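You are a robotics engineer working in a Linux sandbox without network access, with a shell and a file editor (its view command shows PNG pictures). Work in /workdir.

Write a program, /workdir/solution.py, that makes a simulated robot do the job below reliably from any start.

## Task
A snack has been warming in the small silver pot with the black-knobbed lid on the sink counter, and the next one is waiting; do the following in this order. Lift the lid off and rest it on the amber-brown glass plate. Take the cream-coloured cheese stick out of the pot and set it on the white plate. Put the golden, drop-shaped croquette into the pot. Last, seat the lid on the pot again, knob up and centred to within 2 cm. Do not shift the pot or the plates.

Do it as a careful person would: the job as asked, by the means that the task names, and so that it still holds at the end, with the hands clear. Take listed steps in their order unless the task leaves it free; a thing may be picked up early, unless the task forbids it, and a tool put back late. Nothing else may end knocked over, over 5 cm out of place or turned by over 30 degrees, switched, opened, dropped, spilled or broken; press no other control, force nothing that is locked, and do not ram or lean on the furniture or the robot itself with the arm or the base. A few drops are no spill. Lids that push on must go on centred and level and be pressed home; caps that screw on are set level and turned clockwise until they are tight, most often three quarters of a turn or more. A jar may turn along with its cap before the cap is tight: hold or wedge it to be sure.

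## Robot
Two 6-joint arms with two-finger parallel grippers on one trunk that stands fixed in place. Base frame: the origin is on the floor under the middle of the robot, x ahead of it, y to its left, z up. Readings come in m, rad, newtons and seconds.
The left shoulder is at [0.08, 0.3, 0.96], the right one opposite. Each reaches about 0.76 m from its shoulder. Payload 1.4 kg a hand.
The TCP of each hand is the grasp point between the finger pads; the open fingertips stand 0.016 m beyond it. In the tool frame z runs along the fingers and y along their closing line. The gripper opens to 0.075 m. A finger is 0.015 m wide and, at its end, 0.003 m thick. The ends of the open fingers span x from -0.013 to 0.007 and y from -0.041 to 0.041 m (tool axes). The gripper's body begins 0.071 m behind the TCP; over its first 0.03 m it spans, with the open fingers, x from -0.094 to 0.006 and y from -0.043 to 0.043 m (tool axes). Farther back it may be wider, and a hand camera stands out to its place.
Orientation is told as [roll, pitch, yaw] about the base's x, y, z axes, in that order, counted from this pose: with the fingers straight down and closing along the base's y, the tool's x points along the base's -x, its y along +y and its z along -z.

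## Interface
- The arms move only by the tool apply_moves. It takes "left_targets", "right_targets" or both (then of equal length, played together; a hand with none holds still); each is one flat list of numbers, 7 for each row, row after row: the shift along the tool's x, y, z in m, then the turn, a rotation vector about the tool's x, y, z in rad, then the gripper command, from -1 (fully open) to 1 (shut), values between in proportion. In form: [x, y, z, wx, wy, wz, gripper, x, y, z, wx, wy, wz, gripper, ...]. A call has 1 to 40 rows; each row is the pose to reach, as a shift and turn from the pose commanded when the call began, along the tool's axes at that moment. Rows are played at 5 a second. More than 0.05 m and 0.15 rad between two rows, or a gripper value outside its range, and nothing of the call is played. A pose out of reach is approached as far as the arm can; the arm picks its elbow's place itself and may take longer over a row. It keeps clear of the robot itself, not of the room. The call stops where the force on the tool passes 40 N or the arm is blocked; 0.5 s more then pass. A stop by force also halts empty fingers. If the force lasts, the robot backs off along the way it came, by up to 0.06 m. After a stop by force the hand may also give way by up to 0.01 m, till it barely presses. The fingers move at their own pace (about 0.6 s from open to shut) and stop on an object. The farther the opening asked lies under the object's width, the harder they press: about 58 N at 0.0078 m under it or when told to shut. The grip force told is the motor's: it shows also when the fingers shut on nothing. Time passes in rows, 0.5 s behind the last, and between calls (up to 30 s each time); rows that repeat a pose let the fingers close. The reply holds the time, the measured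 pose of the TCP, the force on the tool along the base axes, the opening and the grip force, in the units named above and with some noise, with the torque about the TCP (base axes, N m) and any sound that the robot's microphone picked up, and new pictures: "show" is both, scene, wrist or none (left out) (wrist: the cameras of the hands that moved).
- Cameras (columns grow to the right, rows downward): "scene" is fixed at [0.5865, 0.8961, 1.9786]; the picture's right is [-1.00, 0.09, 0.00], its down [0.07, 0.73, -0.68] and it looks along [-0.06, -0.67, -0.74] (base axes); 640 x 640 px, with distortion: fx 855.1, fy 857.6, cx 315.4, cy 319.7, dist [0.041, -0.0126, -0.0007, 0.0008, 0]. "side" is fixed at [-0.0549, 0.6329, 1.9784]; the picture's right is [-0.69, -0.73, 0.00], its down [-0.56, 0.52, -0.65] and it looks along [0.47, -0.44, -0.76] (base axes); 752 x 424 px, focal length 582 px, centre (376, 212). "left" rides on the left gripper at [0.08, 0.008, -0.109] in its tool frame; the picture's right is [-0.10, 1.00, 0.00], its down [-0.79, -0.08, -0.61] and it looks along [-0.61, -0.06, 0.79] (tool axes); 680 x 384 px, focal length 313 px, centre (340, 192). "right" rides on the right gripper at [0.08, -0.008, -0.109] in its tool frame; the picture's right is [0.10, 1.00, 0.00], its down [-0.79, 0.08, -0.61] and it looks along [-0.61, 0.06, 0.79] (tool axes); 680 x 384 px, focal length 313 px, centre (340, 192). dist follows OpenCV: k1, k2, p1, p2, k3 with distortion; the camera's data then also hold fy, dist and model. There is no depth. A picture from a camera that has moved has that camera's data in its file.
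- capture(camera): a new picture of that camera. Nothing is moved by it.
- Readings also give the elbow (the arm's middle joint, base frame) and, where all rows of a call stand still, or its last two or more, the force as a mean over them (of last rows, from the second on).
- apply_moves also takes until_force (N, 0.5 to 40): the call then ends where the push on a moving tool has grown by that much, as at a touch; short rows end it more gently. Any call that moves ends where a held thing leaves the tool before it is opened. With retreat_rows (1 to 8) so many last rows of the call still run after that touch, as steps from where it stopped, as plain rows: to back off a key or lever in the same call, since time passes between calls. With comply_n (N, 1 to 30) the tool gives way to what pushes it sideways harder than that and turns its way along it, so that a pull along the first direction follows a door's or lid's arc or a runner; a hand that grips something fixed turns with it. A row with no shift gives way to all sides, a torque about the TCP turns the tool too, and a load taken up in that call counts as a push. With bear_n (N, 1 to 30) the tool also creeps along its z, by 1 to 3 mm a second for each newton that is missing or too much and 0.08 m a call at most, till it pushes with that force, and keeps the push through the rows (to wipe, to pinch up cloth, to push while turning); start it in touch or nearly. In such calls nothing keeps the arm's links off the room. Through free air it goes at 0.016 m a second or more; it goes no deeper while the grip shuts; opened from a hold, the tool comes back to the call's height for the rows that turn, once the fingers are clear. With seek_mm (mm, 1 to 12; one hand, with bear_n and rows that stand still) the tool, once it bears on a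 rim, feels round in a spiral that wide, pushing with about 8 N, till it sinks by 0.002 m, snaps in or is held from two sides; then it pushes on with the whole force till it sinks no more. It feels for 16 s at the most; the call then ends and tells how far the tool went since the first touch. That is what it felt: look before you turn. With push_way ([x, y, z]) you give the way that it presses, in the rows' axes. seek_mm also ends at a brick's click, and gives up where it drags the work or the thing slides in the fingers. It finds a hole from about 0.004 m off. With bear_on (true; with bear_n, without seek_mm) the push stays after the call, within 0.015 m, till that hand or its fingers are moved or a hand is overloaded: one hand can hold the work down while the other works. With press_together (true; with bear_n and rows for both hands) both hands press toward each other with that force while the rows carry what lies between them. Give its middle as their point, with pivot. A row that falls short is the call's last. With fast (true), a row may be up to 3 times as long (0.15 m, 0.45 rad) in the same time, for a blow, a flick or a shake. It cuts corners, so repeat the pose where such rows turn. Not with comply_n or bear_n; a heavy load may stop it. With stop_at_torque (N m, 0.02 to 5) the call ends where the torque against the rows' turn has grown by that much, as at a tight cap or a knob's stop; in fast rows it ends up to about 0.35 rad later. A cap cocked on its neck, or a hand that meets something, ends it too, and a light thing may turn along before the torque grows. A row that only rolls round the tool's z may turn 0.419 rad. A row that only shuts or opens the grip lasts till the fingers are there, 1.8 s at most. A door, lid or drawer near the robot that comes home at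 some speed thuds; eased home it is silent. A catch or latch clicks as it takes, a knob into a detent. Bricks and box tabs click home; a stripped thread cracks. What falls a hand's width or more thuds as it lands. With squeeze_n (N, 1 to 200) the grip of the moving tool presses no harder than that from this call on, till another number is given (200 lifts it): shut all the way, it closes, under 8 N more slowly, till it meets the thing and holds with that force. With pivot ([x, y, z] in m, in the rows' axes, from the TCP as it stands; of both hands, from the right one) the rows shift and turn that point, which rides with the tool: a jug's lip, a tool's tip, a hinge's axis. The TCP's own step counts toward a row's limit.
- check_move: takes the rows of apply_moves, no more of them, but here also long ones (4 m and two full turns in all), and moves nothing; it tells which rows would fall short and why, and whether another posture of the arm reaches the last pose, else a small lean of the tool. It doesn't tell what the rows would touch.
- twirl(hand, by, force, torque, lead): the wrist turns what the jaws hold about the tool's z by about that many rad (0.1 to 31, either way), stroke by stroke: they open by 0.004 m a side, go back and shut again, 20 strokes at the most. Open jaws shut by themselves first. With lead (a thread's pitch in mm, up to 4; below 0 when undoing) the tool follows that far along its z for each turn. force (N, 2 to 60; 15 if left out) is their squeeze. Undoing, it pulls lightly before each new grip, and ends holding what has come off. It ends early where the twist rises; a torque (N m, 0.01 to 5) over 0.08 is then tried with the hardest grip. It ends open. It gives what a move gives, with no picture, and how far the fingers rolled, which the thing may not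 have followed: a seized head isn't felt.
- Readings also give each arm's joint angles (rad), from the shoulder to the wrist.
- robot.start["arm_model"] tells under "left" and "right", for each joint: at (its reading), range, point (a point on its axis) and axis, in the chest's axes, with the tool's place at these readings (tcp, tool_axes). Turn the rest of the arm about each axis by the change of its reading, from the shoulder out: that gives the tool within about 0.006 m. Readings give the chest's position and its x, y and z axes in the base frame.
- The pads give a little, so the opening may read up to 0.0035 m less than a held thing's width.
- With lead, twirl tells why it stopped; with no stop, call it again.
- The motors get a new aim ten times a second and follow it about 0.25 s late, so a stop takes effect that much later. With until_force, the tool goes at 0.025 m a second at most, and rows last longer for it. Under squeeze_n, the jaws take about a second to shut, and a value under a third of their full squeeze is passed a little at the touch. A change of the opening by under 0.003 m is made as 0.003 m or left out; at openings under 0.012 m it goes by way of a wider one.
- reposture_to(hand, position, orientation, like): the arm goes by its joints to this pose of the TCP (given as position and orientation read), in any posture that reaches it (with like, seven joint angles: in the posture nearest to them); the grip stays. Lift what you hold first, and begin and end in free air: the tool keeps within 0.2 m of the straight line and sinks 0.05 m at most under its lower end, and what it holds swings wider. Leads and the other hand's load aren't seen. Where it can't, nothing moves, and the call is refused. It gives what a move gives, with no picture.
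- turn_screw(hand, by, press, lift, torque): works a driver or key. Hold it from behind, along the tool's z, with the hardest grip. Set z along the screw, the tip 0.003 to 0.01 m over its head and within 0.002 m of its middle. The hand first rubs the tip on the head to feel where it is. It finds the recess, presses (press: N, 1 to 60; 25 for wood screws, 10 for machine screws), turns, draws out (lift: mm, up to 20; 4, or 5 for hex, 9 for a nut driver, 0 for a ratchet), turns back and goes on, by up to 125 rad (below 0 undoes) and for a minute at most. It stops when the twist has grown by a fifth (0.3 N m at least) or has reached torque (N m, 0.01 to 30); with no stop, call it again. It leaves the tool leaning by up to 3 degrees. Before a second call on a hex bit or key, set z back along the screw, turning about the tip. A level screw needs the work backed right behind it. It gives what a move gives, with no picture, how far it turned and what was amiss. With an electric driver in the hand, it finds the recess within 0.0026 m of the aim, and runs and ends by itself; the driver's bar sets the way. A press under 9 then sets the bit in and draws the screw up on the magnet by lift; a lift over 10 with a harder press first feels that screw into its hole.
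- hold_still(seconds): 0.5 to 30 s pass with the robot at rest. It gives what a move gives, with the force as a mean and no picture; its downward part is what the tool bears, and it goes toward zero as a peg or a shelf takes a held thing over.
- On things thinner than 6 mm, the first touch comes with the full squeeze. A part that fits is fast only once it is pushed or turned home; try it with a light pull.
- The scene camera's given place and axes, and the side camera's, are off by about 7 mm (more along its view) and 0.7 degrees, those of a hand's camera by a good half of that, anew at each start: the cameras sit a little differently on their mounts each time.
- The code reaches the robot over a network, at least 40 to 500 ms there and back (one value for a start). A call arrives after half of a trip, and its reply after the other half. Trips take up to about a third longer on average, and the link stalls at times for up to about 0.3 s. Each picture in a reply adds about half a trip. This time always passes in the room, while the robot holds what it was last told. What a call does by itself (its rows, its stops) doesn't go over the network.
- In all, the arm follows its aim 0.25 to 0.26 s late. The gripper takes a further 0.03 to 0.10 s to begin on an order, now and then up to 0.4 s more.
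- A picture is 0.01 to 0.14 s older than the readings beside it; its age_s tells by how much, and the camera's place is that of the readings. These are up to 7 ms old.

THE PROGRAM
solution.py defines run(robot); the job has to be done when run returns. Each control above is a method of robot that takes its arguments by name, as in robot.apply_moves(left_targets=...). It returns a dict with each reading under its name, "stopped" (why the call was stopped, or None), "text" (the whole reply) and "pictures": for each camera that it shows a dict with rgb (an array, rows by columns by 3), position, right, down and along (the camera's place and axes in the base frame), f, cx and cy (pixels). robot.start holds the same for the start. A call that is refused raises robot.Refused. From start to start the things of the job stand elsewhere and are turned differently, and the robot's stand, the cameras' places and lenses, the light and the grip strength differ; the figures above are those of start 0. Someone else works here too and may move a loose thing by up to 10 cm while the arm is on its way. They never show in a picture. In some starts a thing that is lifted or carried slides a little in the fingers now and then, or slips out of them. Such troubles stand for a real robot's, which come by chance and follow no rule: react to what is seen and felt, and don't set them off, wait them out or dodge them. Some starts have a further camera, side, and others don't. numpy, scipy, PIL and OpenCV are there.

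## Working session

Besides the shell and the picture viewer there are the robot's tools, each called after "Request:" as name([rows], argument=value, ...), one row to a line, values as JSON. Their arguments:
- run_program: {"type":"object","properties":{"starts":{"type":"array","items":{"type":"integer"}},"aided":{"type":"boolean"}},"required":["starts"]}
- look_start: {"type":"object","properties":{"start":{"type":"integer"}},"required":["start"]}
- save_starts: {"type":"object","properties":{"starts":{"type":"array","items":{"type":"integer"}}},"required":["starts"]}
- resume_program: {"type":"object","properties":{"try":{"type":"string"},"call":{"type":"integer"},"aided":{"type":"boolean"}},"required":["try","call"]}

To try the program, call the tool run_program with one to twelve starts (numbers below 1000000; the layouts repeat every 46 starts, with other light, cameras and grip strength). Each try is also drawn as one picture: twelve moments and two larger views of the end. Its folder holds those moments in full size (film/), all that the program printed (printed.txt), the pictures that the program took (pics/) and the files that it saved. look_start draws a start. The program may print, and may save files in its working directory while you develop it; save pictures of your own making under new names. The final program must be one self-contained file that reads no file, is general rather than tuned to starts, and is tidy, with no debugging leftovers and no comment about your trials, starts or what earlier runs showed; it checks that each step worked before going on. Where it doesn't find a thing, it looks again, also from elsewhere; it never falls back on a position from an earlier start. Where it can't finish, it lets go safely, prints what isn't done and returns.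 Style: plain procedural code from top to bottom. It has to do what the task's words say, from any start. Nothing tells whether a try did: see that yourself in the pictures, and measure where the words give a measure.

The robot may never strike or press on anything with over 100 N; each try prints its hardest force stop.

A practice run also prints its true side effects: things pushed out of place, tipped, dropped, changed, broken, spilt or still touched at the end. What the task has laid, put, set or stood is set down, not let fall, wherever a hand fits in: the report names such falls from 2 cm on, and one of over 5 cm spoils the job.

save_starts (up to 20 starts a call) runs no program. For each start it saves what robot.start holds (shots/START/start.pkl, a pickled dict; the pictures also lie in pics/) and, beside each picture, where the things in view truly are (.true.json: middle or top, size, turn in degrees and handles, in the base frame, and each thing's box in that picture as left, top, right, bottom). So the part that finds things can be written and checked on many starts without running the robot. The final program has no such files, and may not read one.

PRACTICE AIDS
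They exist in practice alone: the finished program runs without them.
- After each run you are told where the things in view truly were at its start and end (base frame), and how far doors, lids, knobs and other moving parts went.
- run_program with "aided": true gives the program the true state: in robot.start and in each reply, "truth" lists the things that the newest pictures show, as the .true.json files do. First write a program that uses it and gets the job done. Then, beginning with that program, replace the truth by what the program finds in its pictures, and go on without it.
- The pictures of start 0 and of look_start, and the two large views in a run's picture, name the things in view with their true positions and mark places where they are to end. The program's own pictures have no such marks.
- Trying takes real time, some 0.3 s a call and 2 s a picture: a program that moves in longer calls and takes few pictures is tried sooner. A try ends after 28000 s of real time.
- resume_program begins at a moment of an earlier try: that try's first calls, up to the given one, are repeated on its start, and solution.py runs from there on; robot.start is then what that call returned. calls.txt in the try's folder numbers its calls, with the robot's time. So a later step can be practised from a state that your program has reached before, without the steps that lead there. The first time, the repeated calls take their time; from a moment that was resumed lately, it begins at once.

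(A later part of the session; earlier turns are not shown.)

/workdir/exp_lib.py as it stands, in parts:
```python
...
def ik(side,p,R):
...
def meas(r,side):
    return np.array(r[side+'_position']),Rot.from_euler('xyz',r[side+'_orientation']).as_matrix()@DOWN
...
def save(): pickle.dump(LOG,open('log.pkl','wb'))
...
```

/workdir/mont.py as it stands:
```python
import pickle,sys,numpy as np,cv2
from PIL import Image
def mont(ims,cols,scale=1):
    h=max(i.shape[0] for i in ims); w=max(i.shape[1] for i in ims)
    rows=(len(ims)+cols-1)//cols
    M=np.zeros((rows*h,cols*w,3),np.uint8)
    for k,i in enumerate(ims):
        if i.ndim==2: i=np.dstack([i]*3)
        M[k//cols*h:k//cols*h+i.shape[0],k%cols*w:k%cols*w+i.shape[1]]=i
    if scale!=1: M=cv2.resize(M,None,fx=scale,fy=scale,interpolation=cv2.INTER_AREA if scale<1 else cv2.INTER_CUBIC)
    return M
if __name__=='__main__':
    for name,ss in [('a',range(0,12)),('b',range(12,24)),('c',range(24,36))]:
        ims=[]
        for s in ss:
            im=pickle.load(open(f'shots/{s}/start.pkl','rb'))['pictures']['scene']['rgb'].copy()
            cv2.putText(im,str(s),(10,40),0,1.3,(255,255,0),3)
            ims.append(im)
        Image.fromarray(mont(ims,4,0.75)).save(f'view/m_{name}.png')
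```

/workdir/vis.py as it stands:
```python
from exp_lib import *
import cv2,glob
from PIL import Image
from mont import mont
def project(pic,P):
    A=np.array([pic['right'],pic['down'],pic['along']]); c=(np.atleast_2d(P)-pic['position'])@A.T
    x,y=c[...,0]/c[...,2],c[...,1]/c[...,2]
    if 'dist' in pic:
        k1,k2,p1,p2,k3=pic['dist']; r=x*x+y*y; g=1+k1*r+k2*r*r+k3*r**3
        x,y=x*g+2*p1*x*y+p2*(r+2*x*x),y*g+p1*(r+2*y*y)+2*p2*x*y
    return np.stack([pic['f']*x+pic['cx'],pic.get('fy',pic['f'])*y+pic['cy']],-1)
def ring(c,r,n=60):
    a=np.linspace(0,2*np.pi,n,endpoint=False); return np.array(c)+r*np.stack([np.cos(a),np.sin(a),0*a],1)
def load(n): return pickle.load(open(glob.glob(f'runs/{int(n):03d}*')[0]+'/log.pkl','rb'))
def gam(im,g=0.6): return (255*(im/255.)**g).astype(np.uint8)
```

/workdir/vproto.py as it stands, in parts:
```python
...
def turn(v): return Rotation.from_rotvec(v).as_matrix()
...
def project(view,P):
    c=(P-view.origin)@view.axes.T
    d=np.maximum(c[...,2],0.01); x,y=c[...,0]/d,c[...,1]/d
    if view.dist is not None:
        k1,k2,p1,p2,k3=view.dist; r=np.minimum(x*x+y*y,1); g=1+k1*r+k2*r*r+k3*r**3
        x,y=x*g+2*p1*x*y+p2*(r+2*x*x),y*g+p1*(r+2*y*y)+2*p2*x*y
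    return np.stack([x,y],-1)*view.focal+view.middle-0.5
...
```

View /workdir/start0/pics/000_scene.png

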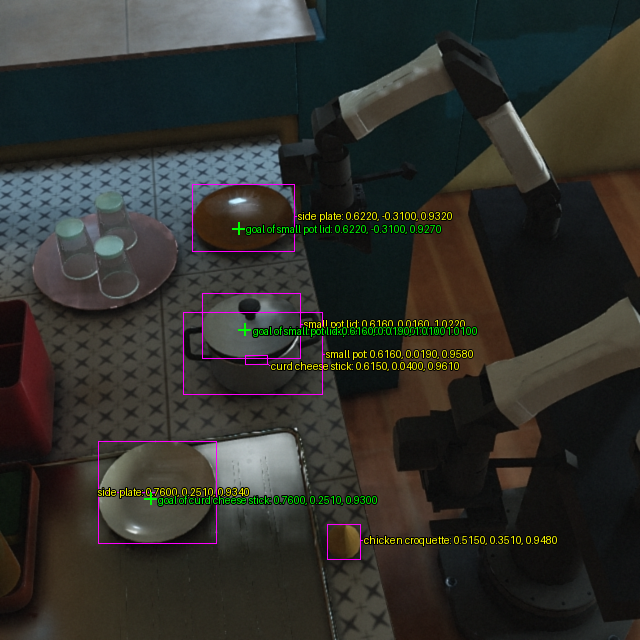

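View /workdir/start0/pics/000_side.png

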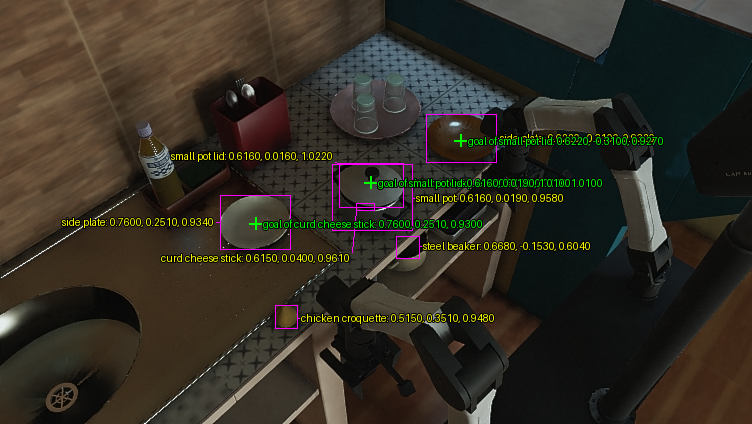

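```bash
cd /workdir && python kin.py && ls src runs && cat shots/0/pics/000_scene.true.json | python -c "
import json,sys
for t in json.load(sys.stdin)['things']: print(t)"; cat sfm.py; cat shape.py
```

```text
min pitch  L/R:  knob  amber  stick  white(centre) white(-4cm) croq  potfloor
 0  54/ 57    -1/ 34    44/ 53    65/ -1    57/ -1     6/ -1    44/ 48
 1  53/ 46    81/ 17    43/ 41    50/ -1    42/ -1     5/ 42    42/ 35
 2  52/ 43    -1/ 15    42/ 38    47/ -1    39/ 95     6/ 36    42/ 32
 3  -1/ 12    -1/  0    -1/  3    -1/ 48    -1/ 41    69/  0    -1/  0
 4  46/ 43    80/ 17    36/ 38    41/ -1    34/ -1     0/ 39    35/ 33
 5  59/ 58    76/ 32    50/ 54    64/ -1    55/ -1    21/ 60    49/ 49
 6  53/ 52    81/ 27    44/ 48    38/ -1    31/ -1    14/ 46    43/ 43
 7  59/ 43    77/ 15    50/ 37    51/ 83    43/ 71     9/ 45    49/ 32
 8  47/ 39    63/ 11    37/ 33    41/ 80    34/ 69    11/ 31    36/ 28
 9  52/ 43    92/ 22    42/ 38    40/ -1    33/ -1     0/ 52    41/ 33
10  50/ 24    84/  0    39/ 17    35/ 90    28/ 74     0/ 42    39/ 11
11  54/ 46    -1/ 21    45/ 41    42/ -1    34/ -1     5/ 51    44/ 36
12  56/ 42    -1/ 22    46/ 37    32/ -1    25/ -1    12/ 33    46/ 32
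13  44/ 52    77/ 22    34/ 48    45/ -1    38/ -1     0/ 66    33/ 42
14  95/ 38    -1/ 39    80/ 31    97/ 96    77/ 77    38/ 17    84/ 27
15  63/ 45    -1/ 26    54/ 39    64/ -1    55/ -1    24/ 31    54/ 34
16  16/ -1    34/ 73     3/ -1    30/ -1    23/ -1     0/ -1     1/ -1
17  62/ 38    -1/ 14    53/ 32    57/ 94    49/ 76    25/ 28    52/ 27
18  39/ 30    68/  0    28/ 24    38/ -1    30/ 89     0/ 19    27/ 18
19  58/ 42    77/  8    49/ 37    62/ -1    54/ -1    13/ 53    48/ 32
20  51/ 53    -1/ 27    42/ 48    34/ -1    26/ -1     8/ 45    41/ 43
21  54/ 37    88/  8    45/ 32    41/ 82    34/ 70    13/ 29    44/ 26
22  54/ 54    83/ 36    44/ 49    41/ -1    34/ -1     0/ 64    44/ 45
23  49/ 62    78/ 28    40/ 59    66/ -1    57/ -1    13/ -1    38/ 53
24  38/ 32    91/  3    27/ 26    41/ -1    34/ 82     0/ 44    26/ 20
25  31/ 25    52/  0    20/ 20    40/ -1    33/ -1     0/ 25    19/ 13
26  46/ 48    -1/ 21    36/ 43    52/ -1    45/ -1     0/ 40    35/ 38
27  65/ 48    -1/ 21    56/ 43    58/ -1    50/ -1    21/ 52    56/ 38
28  43/ 46    91/ 17    33/ 41    33/ -1    26/ -1     0/ 60    32/ 36
29  49/ 45    76/ 20    39/ 40    47/ -1    39/ -1     0/ 62    39/ 35
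30  25/ 86    47/ 66    12/ 81    28/ -1    21/ -1     0/ 67    11/ 77
31  88/ 61    -1/ 42    76/ 56    88/ -1    74/ -1    41/ 43    78/ 52
32  45/ 42    77/ 19    36/ 37    46/ -1    39/ 82     3/ 31    35/ 32
33  73/ 53    -1/ 37    62/ 47    44/ -1    37/ -1    13/ 61    63/ 43
34  54/ 47    90/ 18    44/ 42    39/ -1    32/ -1    13/ 37    44/ 37
35  53/ 49    73/ 22    44/ 45    49/ -1    41/ -1     6/ 81    43/ 39
runs:
003_start0
004_start0
005_start1
005_start10
005_start13
005_start24
005_start4
005_start8

src:
{'name': 'small pot lid', 'centre': [0.616, 0.016, 1.022], 'size': [0.148, 0.148, 0.047], 'yaw': -86.0, 'tilt': 7, 'foot_top_z': [0.989, 1.054], 'handles': [[0.617, 0.014, 1.039]], 'box': [202, 293, 300, 358]}
{'name': 'side plate', 'centre': [0.622, -0.31, 0.932], 'size': [0.184, 0.175, 0.023], 'yaw': 95.0, 'tilt': 0, 'foot_top_z': [0.92, 0.943], 'box': [192, 184, 294, 251]}
{'name': 'curd cheese stick', 'centre': [0.615, 0.04, 0.961], 'size': [0.032, 0.032, 0.075], 'yaw': -86.0, 'tilt': 0, 'foot_top_z': [0.924, 0.999], 'box': [245, 355, 267, 364]}
{'name': 'side plate', 'centre': [0.76, 0.251, 0.934], 'size': [0.16, 0.152, 0.023], 'yaw': 116.0, 'tilt': 0, 'foot_top_z': [0.923, 0.946], 'box': [98, 441, 216, 543]}
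{'name': 'chicken croquette', 'centre': [0.515, 0.351, 0.948], 'size': [0.044, 0.044, 0.056], 'yaw': 154.0, 'tilt': 0, 'foot_top_z': [0.92, 0.976], 'box': [327, 524, 360, 559]}
{'name': 'small pot', 'centre': [0.616, 0.019, 0.958], 'size': [0.216, 0.14, 0.075], 'yaw': 4.0, 'tilt': 0, 'foot_top_z': [0.92, 0.995], 'box': [183, 312, 322, 394]}
{'name': 'steel beaker', 'centre': [0.668, -0.153, 0.604], 'size': [0.1, 0.1, 0.15], 'yaw': -86.0, 'tilt': 0, 'foot_top_z': [0.529, 0.679]}
from vis import load,things,gam,Image,mont,meas,pickle,glob,logR
from vproto import *
from scipy.optimize import least_squares
from scipy.sparse import lil_matrix
D=pickle.load(open('det1.pkl','rb')); OUT=[]
sift=cv2.SIFT_create(1500,contrastThreshold=0.02); bf=cv2.BFMatcher()
for d in sorted({x[0] for x in D}):
    L=pickle.load(open(d+'/log.pkl','rb')); T=things(L[0][1]); V=[]
    for _,i,c,n,mount,f in [x for x in D if x[0]==d]:
        r=L[i][1]; v=hand_view(r['pictures'][c],*meas(r,c),.075,mount)
        k,des=sift.detectAndCompute(cv2.cvtColor(gam(v.rgb),cv2.COLOR_RGB2GRAY),cv2.erode(v.free,np.ones((9,9))).astype(np.uint8))
        v.k=np.column_stack([(np.array([a.pt for a in k])+.25-v.middle)/v.focal,np.ones(len(k))]); v.des=des
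        h={'lid':.0345,'croq':.02}.get(n,0); v.uv=project(v,f.centre+h*f.axis)
        v.X=np.array(T['lid']['handles'][0]) if n=='lid' else np.array(T[n]['centre'][:2]+[{'croq':.94,'white':.945,'amber':.942}[n]])
        v.info=(d,i,c,n,mount,meas(r,c)); V.append(v)
    pairs=[]
    for c in ('left','right'):
        w=np.mean([v.axes@np.cross(ray(v,v.uv),unit(v.X-v.origin)) for v in V if v.info[2]==c],0)
        for v in V:
            if v.info[2]==c: v.w0=v.axes.T@w; v.fix=turn(-v.w0)
    for a in range(len(V)):
        for b in range(a):
            m=[x for x,y in bf.knnMatch(V[a].des,V[b].des,2) if x.distance<.7*y.distance]
            if len(m)<25: continue
            pa,pb=V[a].k[[x.queryIdx for x in m]],V[b].k[[x.trainIdx for x in m]]
            if V[a].info[2]!=V[b].info[2]: continue
            t=unit(V[b].origin-V[a].origin); ra,rb=pa@V[a].axes@V[a].fix,pb@V[b].axes@V[b].fix
            ra/=np.linalg.norm(ra,axis=1)[:,None]; rb/=np.linalg.norm(rb,axis=1)[:,None]
            g=abs((ra*np.cross(t,rb)).sum(1))<.03; pa,pb=pa[g],pb[g]
            if g.sum()<20: continue
            _,inl=cv2.findEssentialMat(pa[:,:2],pb[:,:2],np.eye(3),cv2.RANSAC,.999,1/313); inl=inl[:,0]>0
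            if inl.sum()>=20 and np.linalg.norm(V[a].origin-V[b].origin)>.02: 
                s=np.random.default_rng(0).permutation(np.nonzero(inl)[0])[:120]; pairs.append((a,b,pa[s],pb[s]))
    names=['lid','amber','white','croq']
    def res(x):
        O=[v.origin+x[6*i:6*i+3] for i,v in enumerate(V)]; A=[v.axes@turn(-x[6*i+3:6*i+6]) for i,v in enumerate(V)]; out=[]
        for a,b,pa,pb in pairs:
            t=unit(O[b]-O[a]); ra,rb=pa@A[a],pb@A[b]; na,nb=np.cross(t,rb),np.cross(t,ra)
            out.append(313*(ra*na).sum(1)/np.sqrt(((na@A[a].T)[:,:2]**2).sum(1)+((nb@A[b].T)[:,:2]**2).sum(1)))
        for i,v in enumerate(V):
            c=A[i]@(v.X+UP*x[-4+names.index(v.info[3])]-O[i]); e=(c[:2]/c[2]*v.focal+v.middle-.5-v.uv)
            out.append(np.concatenate([np.tile(e,4),x[6*i:6*i+3]/.008,(x[6*i+3:6*i+6]-v.w0)/.05]))
        return np.concatenate(out+[x[-4:]/.0005])
    n=6*len(V)+4; Sp=lil_matrix((len(res(np.zeros(n))),n),dtype=int); k=0
    for a,b,pa,pb in pairs: Sp[k:k+len(pa),6*a:6*a+6]=1; Sp[k:k+len(pa),6*b:6*b+6]=1; k+=len(pa)
    for i in range(len(V)): Sp[k:k+14,6*i:6*i+6]=1; Sp[k:k+14,-4:]=1; k+=14
    Sp[k:,-4:]=1
    x=np.zeros(n)
    for i,v in enumerate(V): x[6*i+3:6*i+6]=v.w0
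    from scipy.optimize._numdiff import approx_derivative
    for sc in (20,10,5,3,2,1,1,.7,.7,.7,.7):
        r=res(x); J=approx_derivative(res,x,method='2-point',abs_step=1e-6,sparsity=Sp).toarray(); w=1/(1+(r/sc)**2); w[-4-14*len(V):]=1
        x=x-np.linalg.solve(J.T@(J*w[:,None])+np.eye(n)*1e4*sc**2,J.T@(w*r))
    print(d,len(pairs),np.median(abs(r)),x[-4:])
    for i,v in enumerate(V):
        O=v.origin+x[6*i:6*i+3]; A=v.axes@turn(-x[6*i+3:6*i+6]); Rt=A.T@v.local[1]; pt=O-Rt@v.local[0]
        OUT.append((v.info,O,A,pt,Rt))
pickle.dump(OUT,open('sfm.pkl','wb'))
from vis import load,things,gam,Image,mont,meas,pickle,glob,logR
from vproto import *
O=pickle.load(open('sfm.pkl','rb'))
A=[];B=[]
for (d,i,c,n,m,(p,R)),_,_,pt,Rt in O:
    w=logR(R.T@Rt); A.append(-np.cross(w,np.eye(3)).T); B.append(R.T@(pt-p))
x=np.linalg.lstsq(np.vstack(A),np.concatenate(B),rcond=None)[0]; print('pivot',x,(np.vstack(A)@x-np.concatenate(B)).reshape(-1,3).std(0))
LL={}; V=[]
for (d,i,c,n,m,(p,R)),o,a,pt,Rt in O:
    if d not in LL: LL={d:pickle.load(open(d+'/log.pkl','rb'))}
    if n not in('lid','croq') or d[-2:] in ('t8','10'): continue
    L=LL[d]; v=hand_view(L[i][1]['pictures'][c],p,R,.075,m); v.origin=o; v.axes=a; v.T=things(L[0][1]); v.n=n; V.append(v)
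def lidpose(v):
    y=np.radians(v.T['pot']['yaw']); ax=np.sin(np.radians(7.3))*np.array([np.sin(y),-np.cos(y),0])+np.cos(np.radians(7.3))*UP
    return np.array(v.T['lid']['centre'])-.0175*ax,ax
```

```bash
cd /workdir && cat > fric.py <<'E'
from vis import *
np.set_printoptions(linewidth=200,precision=1,suppress=True)
for d in sorted(glob.glob('runs/005*'))[:3]:
    L=pickle.load(open(d+'/log.pkl','rb'))
    for side in ['right','left']:
        prev=None; print(d,side)
        for tag,r,cmd in L:
            if side+'_joint angles' not in r: continue
            qc=ik(side,*cmd[side]); qm=ik(side,*meas(r,side))
            if qc is None or qm is None: continue
            if prev is not None and np.abs(qc-prev).max()>1e-6 and side=='right':
                print('%6s'%tag,'dq',np.round(1000*(qc-prev)),'err',1000*(qm-qc),'mm',1000*(meas(r,side)[0]-cmd[side][0]))
            prev=qc
E
python fric.py; python - <<'E'
import pickle
L=pickle.load(open('/workdir/runs/005_start1/log.pkl','rb'))
print(L[8][1]['text']); print({k:v for k,v in L[8][1]['pictures']['right'].items() if k!='rgb'})
E
```

```text
runs/005_start1 right
    up dq [   3. -309. -377.  389.   -5.    3.] err [ 1.6  9.2 10.6 -8.8 -0.5  1.6] mm [ 1.1  0.4 -4.7]
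  park dq [  -2. -265.    2.   62.    0.   -0.] err [ -3.3   3.8   9.4 -12.2   3.6  -2.9] mm [ 2.4 -0.2 -2.5]
   pot dq [ 474.  741. -850.   68.    0.   -0.] err [-2.3  1.4 -7.9  1.6 -6.4 10.5] mm [ 1.1 -1.1  1.6]
   pot dq [ -95.  236. -145.  -87.  160. -260.] err [  9.2  -8.   -0.5   6.2 -10.7   9.8] mm [-3.5  1.6  2.9]
   pot dq [ 190.    0.    0.    0. -319.  521.] err [ -2.1 -13.5  16.9 -16.6   0.3  -4.6] mm [ 0.8 -0.8  2.2]
   pot dq [ -95. -245.  458. -321.  160. -260.] err [-0.8  8.5 -1.8 -0.9 -1.9  3.9] mm [ 1.5  0.2 -2.9]
   pot dq [   0.  352. -486.  169.   -0.    0.] err [  2.2 -11.3   9.   -7.8  -2.8   3.9] mm [-0.8  0.5  3.3]
   pot dq [   0.    6.   61. -154.   -0.    0.] err [  1.2   9.2 -31.9  21.8  -2.3   5.2] mm [-0.5  0.3  3.8]
   pot dq [  -0. -109.  -54.  320.    0.   -0.] err [  2.4  15.4 -10.7   4.4  -2.   -0. ] mm [ 1.5  1.6 -3.9]
 amber dq [-422. -379.  480.   91.   -0.    0.] err [  7.1   0.9   8.1 -13.8  -7.4   6.5] mm [ 2.4  1.5 -1.8]
 amber dq [  -0.   -3.  364. -571.    0.   -0.] err [ 0.6 -8.9 -4.8  3.2 -0.   6.3] mm [-0.4  0.5  4.7]
 amber dq [   0.  -68.  298. -456.   -0.    0.] err [  1.9  10.3 -10.2  10.3  -0.3   3.4] mm [ 0.6  1.  -1.7]
 amber dq [  -0.   70. -486.  730.    0.   -0.] err [  0.1 -11.5  22.9 -20.2   0.7   2.6] mm [-0.1  0.2 -1.6]
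  park dq [ -52. -601.  361.  212.    0.   -0.] err [ 3.1  3.2 -9.1 -4.1  1.9 -3.4] mm [2.3 0.8 2.4]
runs/005_start1 left
runs/005_start10 right
    up dq [-104. -207.  118. -197.   -4.  630.] err [ -0.9   7.9 -10.3  11.4   7.2 -10.7] mm [0.1 0.6 0.7]
  park dq [ 736. -249.  -10.   59.    0.   -0.] err [-4.5  2.5  3.6  3.8  5.7 -1.3] mm [-0.9  0.  -1.8]
   pot dq [ 400.  361. -462.   95.    0.   -0.] err [ 0.3 -1.9 -1.6  0.7 -9.8  8.5] mm [ 0.1 -1.2  0.9]
   pot dq [ -92.  348. -265.   21.  121. -277.] err [ 9.7 -6.8 -0.7 -5.3 -8.1 13. ] mm [-0.8  2.6  2.7]
   pot dq [ 184.   -0.    0.   -0. -242.  553.] err [ -6.2   1.6  -9.7   2.5  12.5 -10.9] mm [ 0.7 -0.3  1.8]
   pot dq [ -92. -414.  663. -493.  121. -277.] err [ 9.8 12.1 -7.   5.7 -9.5  7.4] mm [ 0.3  2.3 -2. ]
   pot dq [   0.  560. -728.  394.   -0.    0.] err [  2.8 -14.3  13.3 -13.2  -0.9   2. ] mm [-0.6  0.9  2.6]
   pot dq [   0. -130.  296. -323.    0.    0.] err [  2.7  16.5 -11.7  11.2  -4.1   1.8] mm [ 0.7  0.9 -3.9]
   pot dq [   0.  -45. -191.  394.   -0.   -0.] err [ 6.3  4.9  9.2 -3.2 -3.5  3.5] mm [-0.2  1.9 -4. ]
 amber dq [-494. -335.  403.   19.   -0.    0.] err [ 0.5  7.4 -6.   0.2 -1.8 -3.6] mm [ 1.7 -0.5 -0.2]
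 amber dq [  -0.  -32.  403. -598.    0.   -0.] err [ 0.5 -0.6 -9.  11.1  2.  -3.3] mm [-0.8  0.4  2.2]
 amber dq [   0.  -69.  278. -436.   -0.    0.] err [ -2.2  14.7 -18.   19.7   2.6  -4.7] mm [ 0.5 -0.6 -0.7]
 amber dq [   0.   70. -464.  709.   -0.    0.] err [-2.2 -4.   5.2 -1.   2.7 -1.3] mm [-1.  -0.2 -0.4]
  park dq [  93. -314.   67.  219.    0.   -0.] err [-9.5  2.2 -6.6 -3.7  0.3 -0.5] mm [ 1.8 -1.9  1.8]
runs/005_start10 left
runs/005_start13 right
    up dq [   5. -304. -379.  389.   -9.    6.] err [ 9.8 15.9 -6.2  2.4 -2.5  8.3] mm [ 1.9  2.4 -2. ]
  park dq [   1. -268.    5.   63.    0.   -0.] err [ 7.5  8.2 -8.2 -4.9 -3.6  6.5] mm [3.1 1.2 1.3]
   pot dq [  591.   869. -1015.    88.    -0.     0.] err [ -1.2 -13.2  14.2  -8.4 -10.1   8. ] mm [-0.1 -2.3  1.9]
   pot dq [-101.  115.   83. -245.  180. -254.] err [  3.3 -25.8  32.5 -11.5  -7.5   6.9] mm [-3.9 -1.3  2.3]
   pot dq [ 201.    0.    0.    0. -361.  507.] err [ -1.7 -20.3  22.  -14.    4.   -7.4] mm [-1.1 -1.5  3.5]
   pot dq [-101.  -95.  172. -118.  180. -254.] err [ 4.4  3.  12.4 -6.7 -6.2  5.7] mm [-0.4  1.3 -4.9]
   pot dq [   0.  186. -174.  -65.    0.   -0.] err [  6.1 -12.8   9.3  -3.3  -6.4   5.2] mm [-2.7  1.1  3.7]
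   pot dq [  0.  72. -71. -70.  -0.   0.] err [  4.5 -10.7   7.1  10.6  -7.    5.2] mm [-4.1 -0.9  1.7]
   pot dq [   0. -167.   66.  259.    0.   -0.] err [  2.4   2.4  17.8 -22.4  -1.8   2.5] mm [ 2.4  2.8 -4.6]
 amber dq [-479. -283.  285.  260.   -0.    0.] err [ 8.5 15.7  5.1 -4.7 -4.9  8.4] mm [ 2.3  2.8 -6.3]
 amber dq [  -0.  -12.  378. -576.    0.   -0.] err [  2.4  -0.6 -18.   10.1  -4.    3.1] mm [1.  0.6 5.4]
 amber dq [   0.  -73.  309. -463.   -0.    0.] err [  3.2  15.2 -14.6   6.8  -4.6   4.7] mm [ 2.3  1.2 -1.9]
 amber dq [  -0.   79. -504.  739.    0.   -0.] err [-0.4 -2.6  0.7 -2.9  0.6  2.6] mm [0.3 0.1 1. ]
  park dq [-111. -691.  471.  191.   -0.    0.] err [ -0.2   8.7  -1.6 -13.1  -3.9  -0.2] mm [ 4.4 -0.7 -0.1]
runs/005_start13 left
time_s: 11.2
left_position: [0.263, 0.3006, 1.1009]
left_orientation: [0.002, -0.501, 0.003]
left_ft_force: [1.3, 1.0, 1.9]
left_torque: [-0.01, -0.04, -0.03]
left_finger_gap: 0.075
left_gripper_force: 0.0
left_joint angles: [0.0, -0.424, 0.0, 1.682, 1.382, 1.574, 0.003]
left_elbow: [-0.0279, 0.3, 1.201]
right_position: [0.4734, -0.1161, 1.0979]
right_orientation: [-0.005, -0.558, 0.681]
right_ft_force: [2.0, 2.5, 1.6]
right_torque: [-0.07, 0.09, -0.06]
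right_finger_gap: 0.075
right_gripper_force: 0.1
right_joint angles: [0.387, 0.534, 0.0, 0.698, 1.37, 1.421, -0.251]
right_elbow: [0.203, -0.242, 1.1869]
right joints allow a turn about the tool's z of: [2.269, -1.745]
chest position: [-0.0001, 0.0001, 0.9599]
chest axes: [[1.0, 0.0, 0.0], [0.0, 1.0, 0.0], [0.0, 0.0, 1.0]]
{'position': array([ 0.3808, -0.2005,  1.1491]), 'right': array([-0.6894,  0.7222, -0.0556]), 'down': array([0.2164, 0.2786, 0.9357]), 'along': array([ 0.6912,  0.6331, -0.3483]), 'f': 312.8, 'cx': 340.0, 'cy': 192.0, 'age_s': 0.034}
```

```bash
cd /workdir && cat > hshape.py <<'E'
exec(open('shape.py').read())
ims=[]
for v in [v for v in V if v.n=='lid'][::3][:12]:
    c=np.array(v.T['pot']['centre'][:2]+[.92]); y=np.radians(v.T['pot']['yaw']); Rz=turn([0,0,y])
    mid=project(v,c+[0,0,.05]); s=.13/np.linalg.norm(c-v.origin)*313*1.15; z=260/s
    M=np.array([[z,0,260-z*mid[0]],[0,z,220-z*mid[1]]]); im=cv2.warpAffine(gam(v.rgb),M,(520,440),flags=cv2.INTER_CUBIC)
    for sg in (1,-1):
        P=np.array([(64,27,58),(95,27,58),(104,18,58),(104,-18,58),(95,-27,58),(64,-27,58)])*[sg,1,1]/1000
        for u in project(v,c+P@Rz.T): cv2.circle(im,tuple(int(x) for x in M@[*u,1]),2,(255,0,0),-1)
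    ims.append(im[::-1,::-1])
Image.fromarray(mont(ims,4)).save('view/a.png')
E
python hshape.py
```

```text
pivot [ 0.06569847 -0.005845   -0.11030621] [0.00170978 0.00189233 0.00155415]
```

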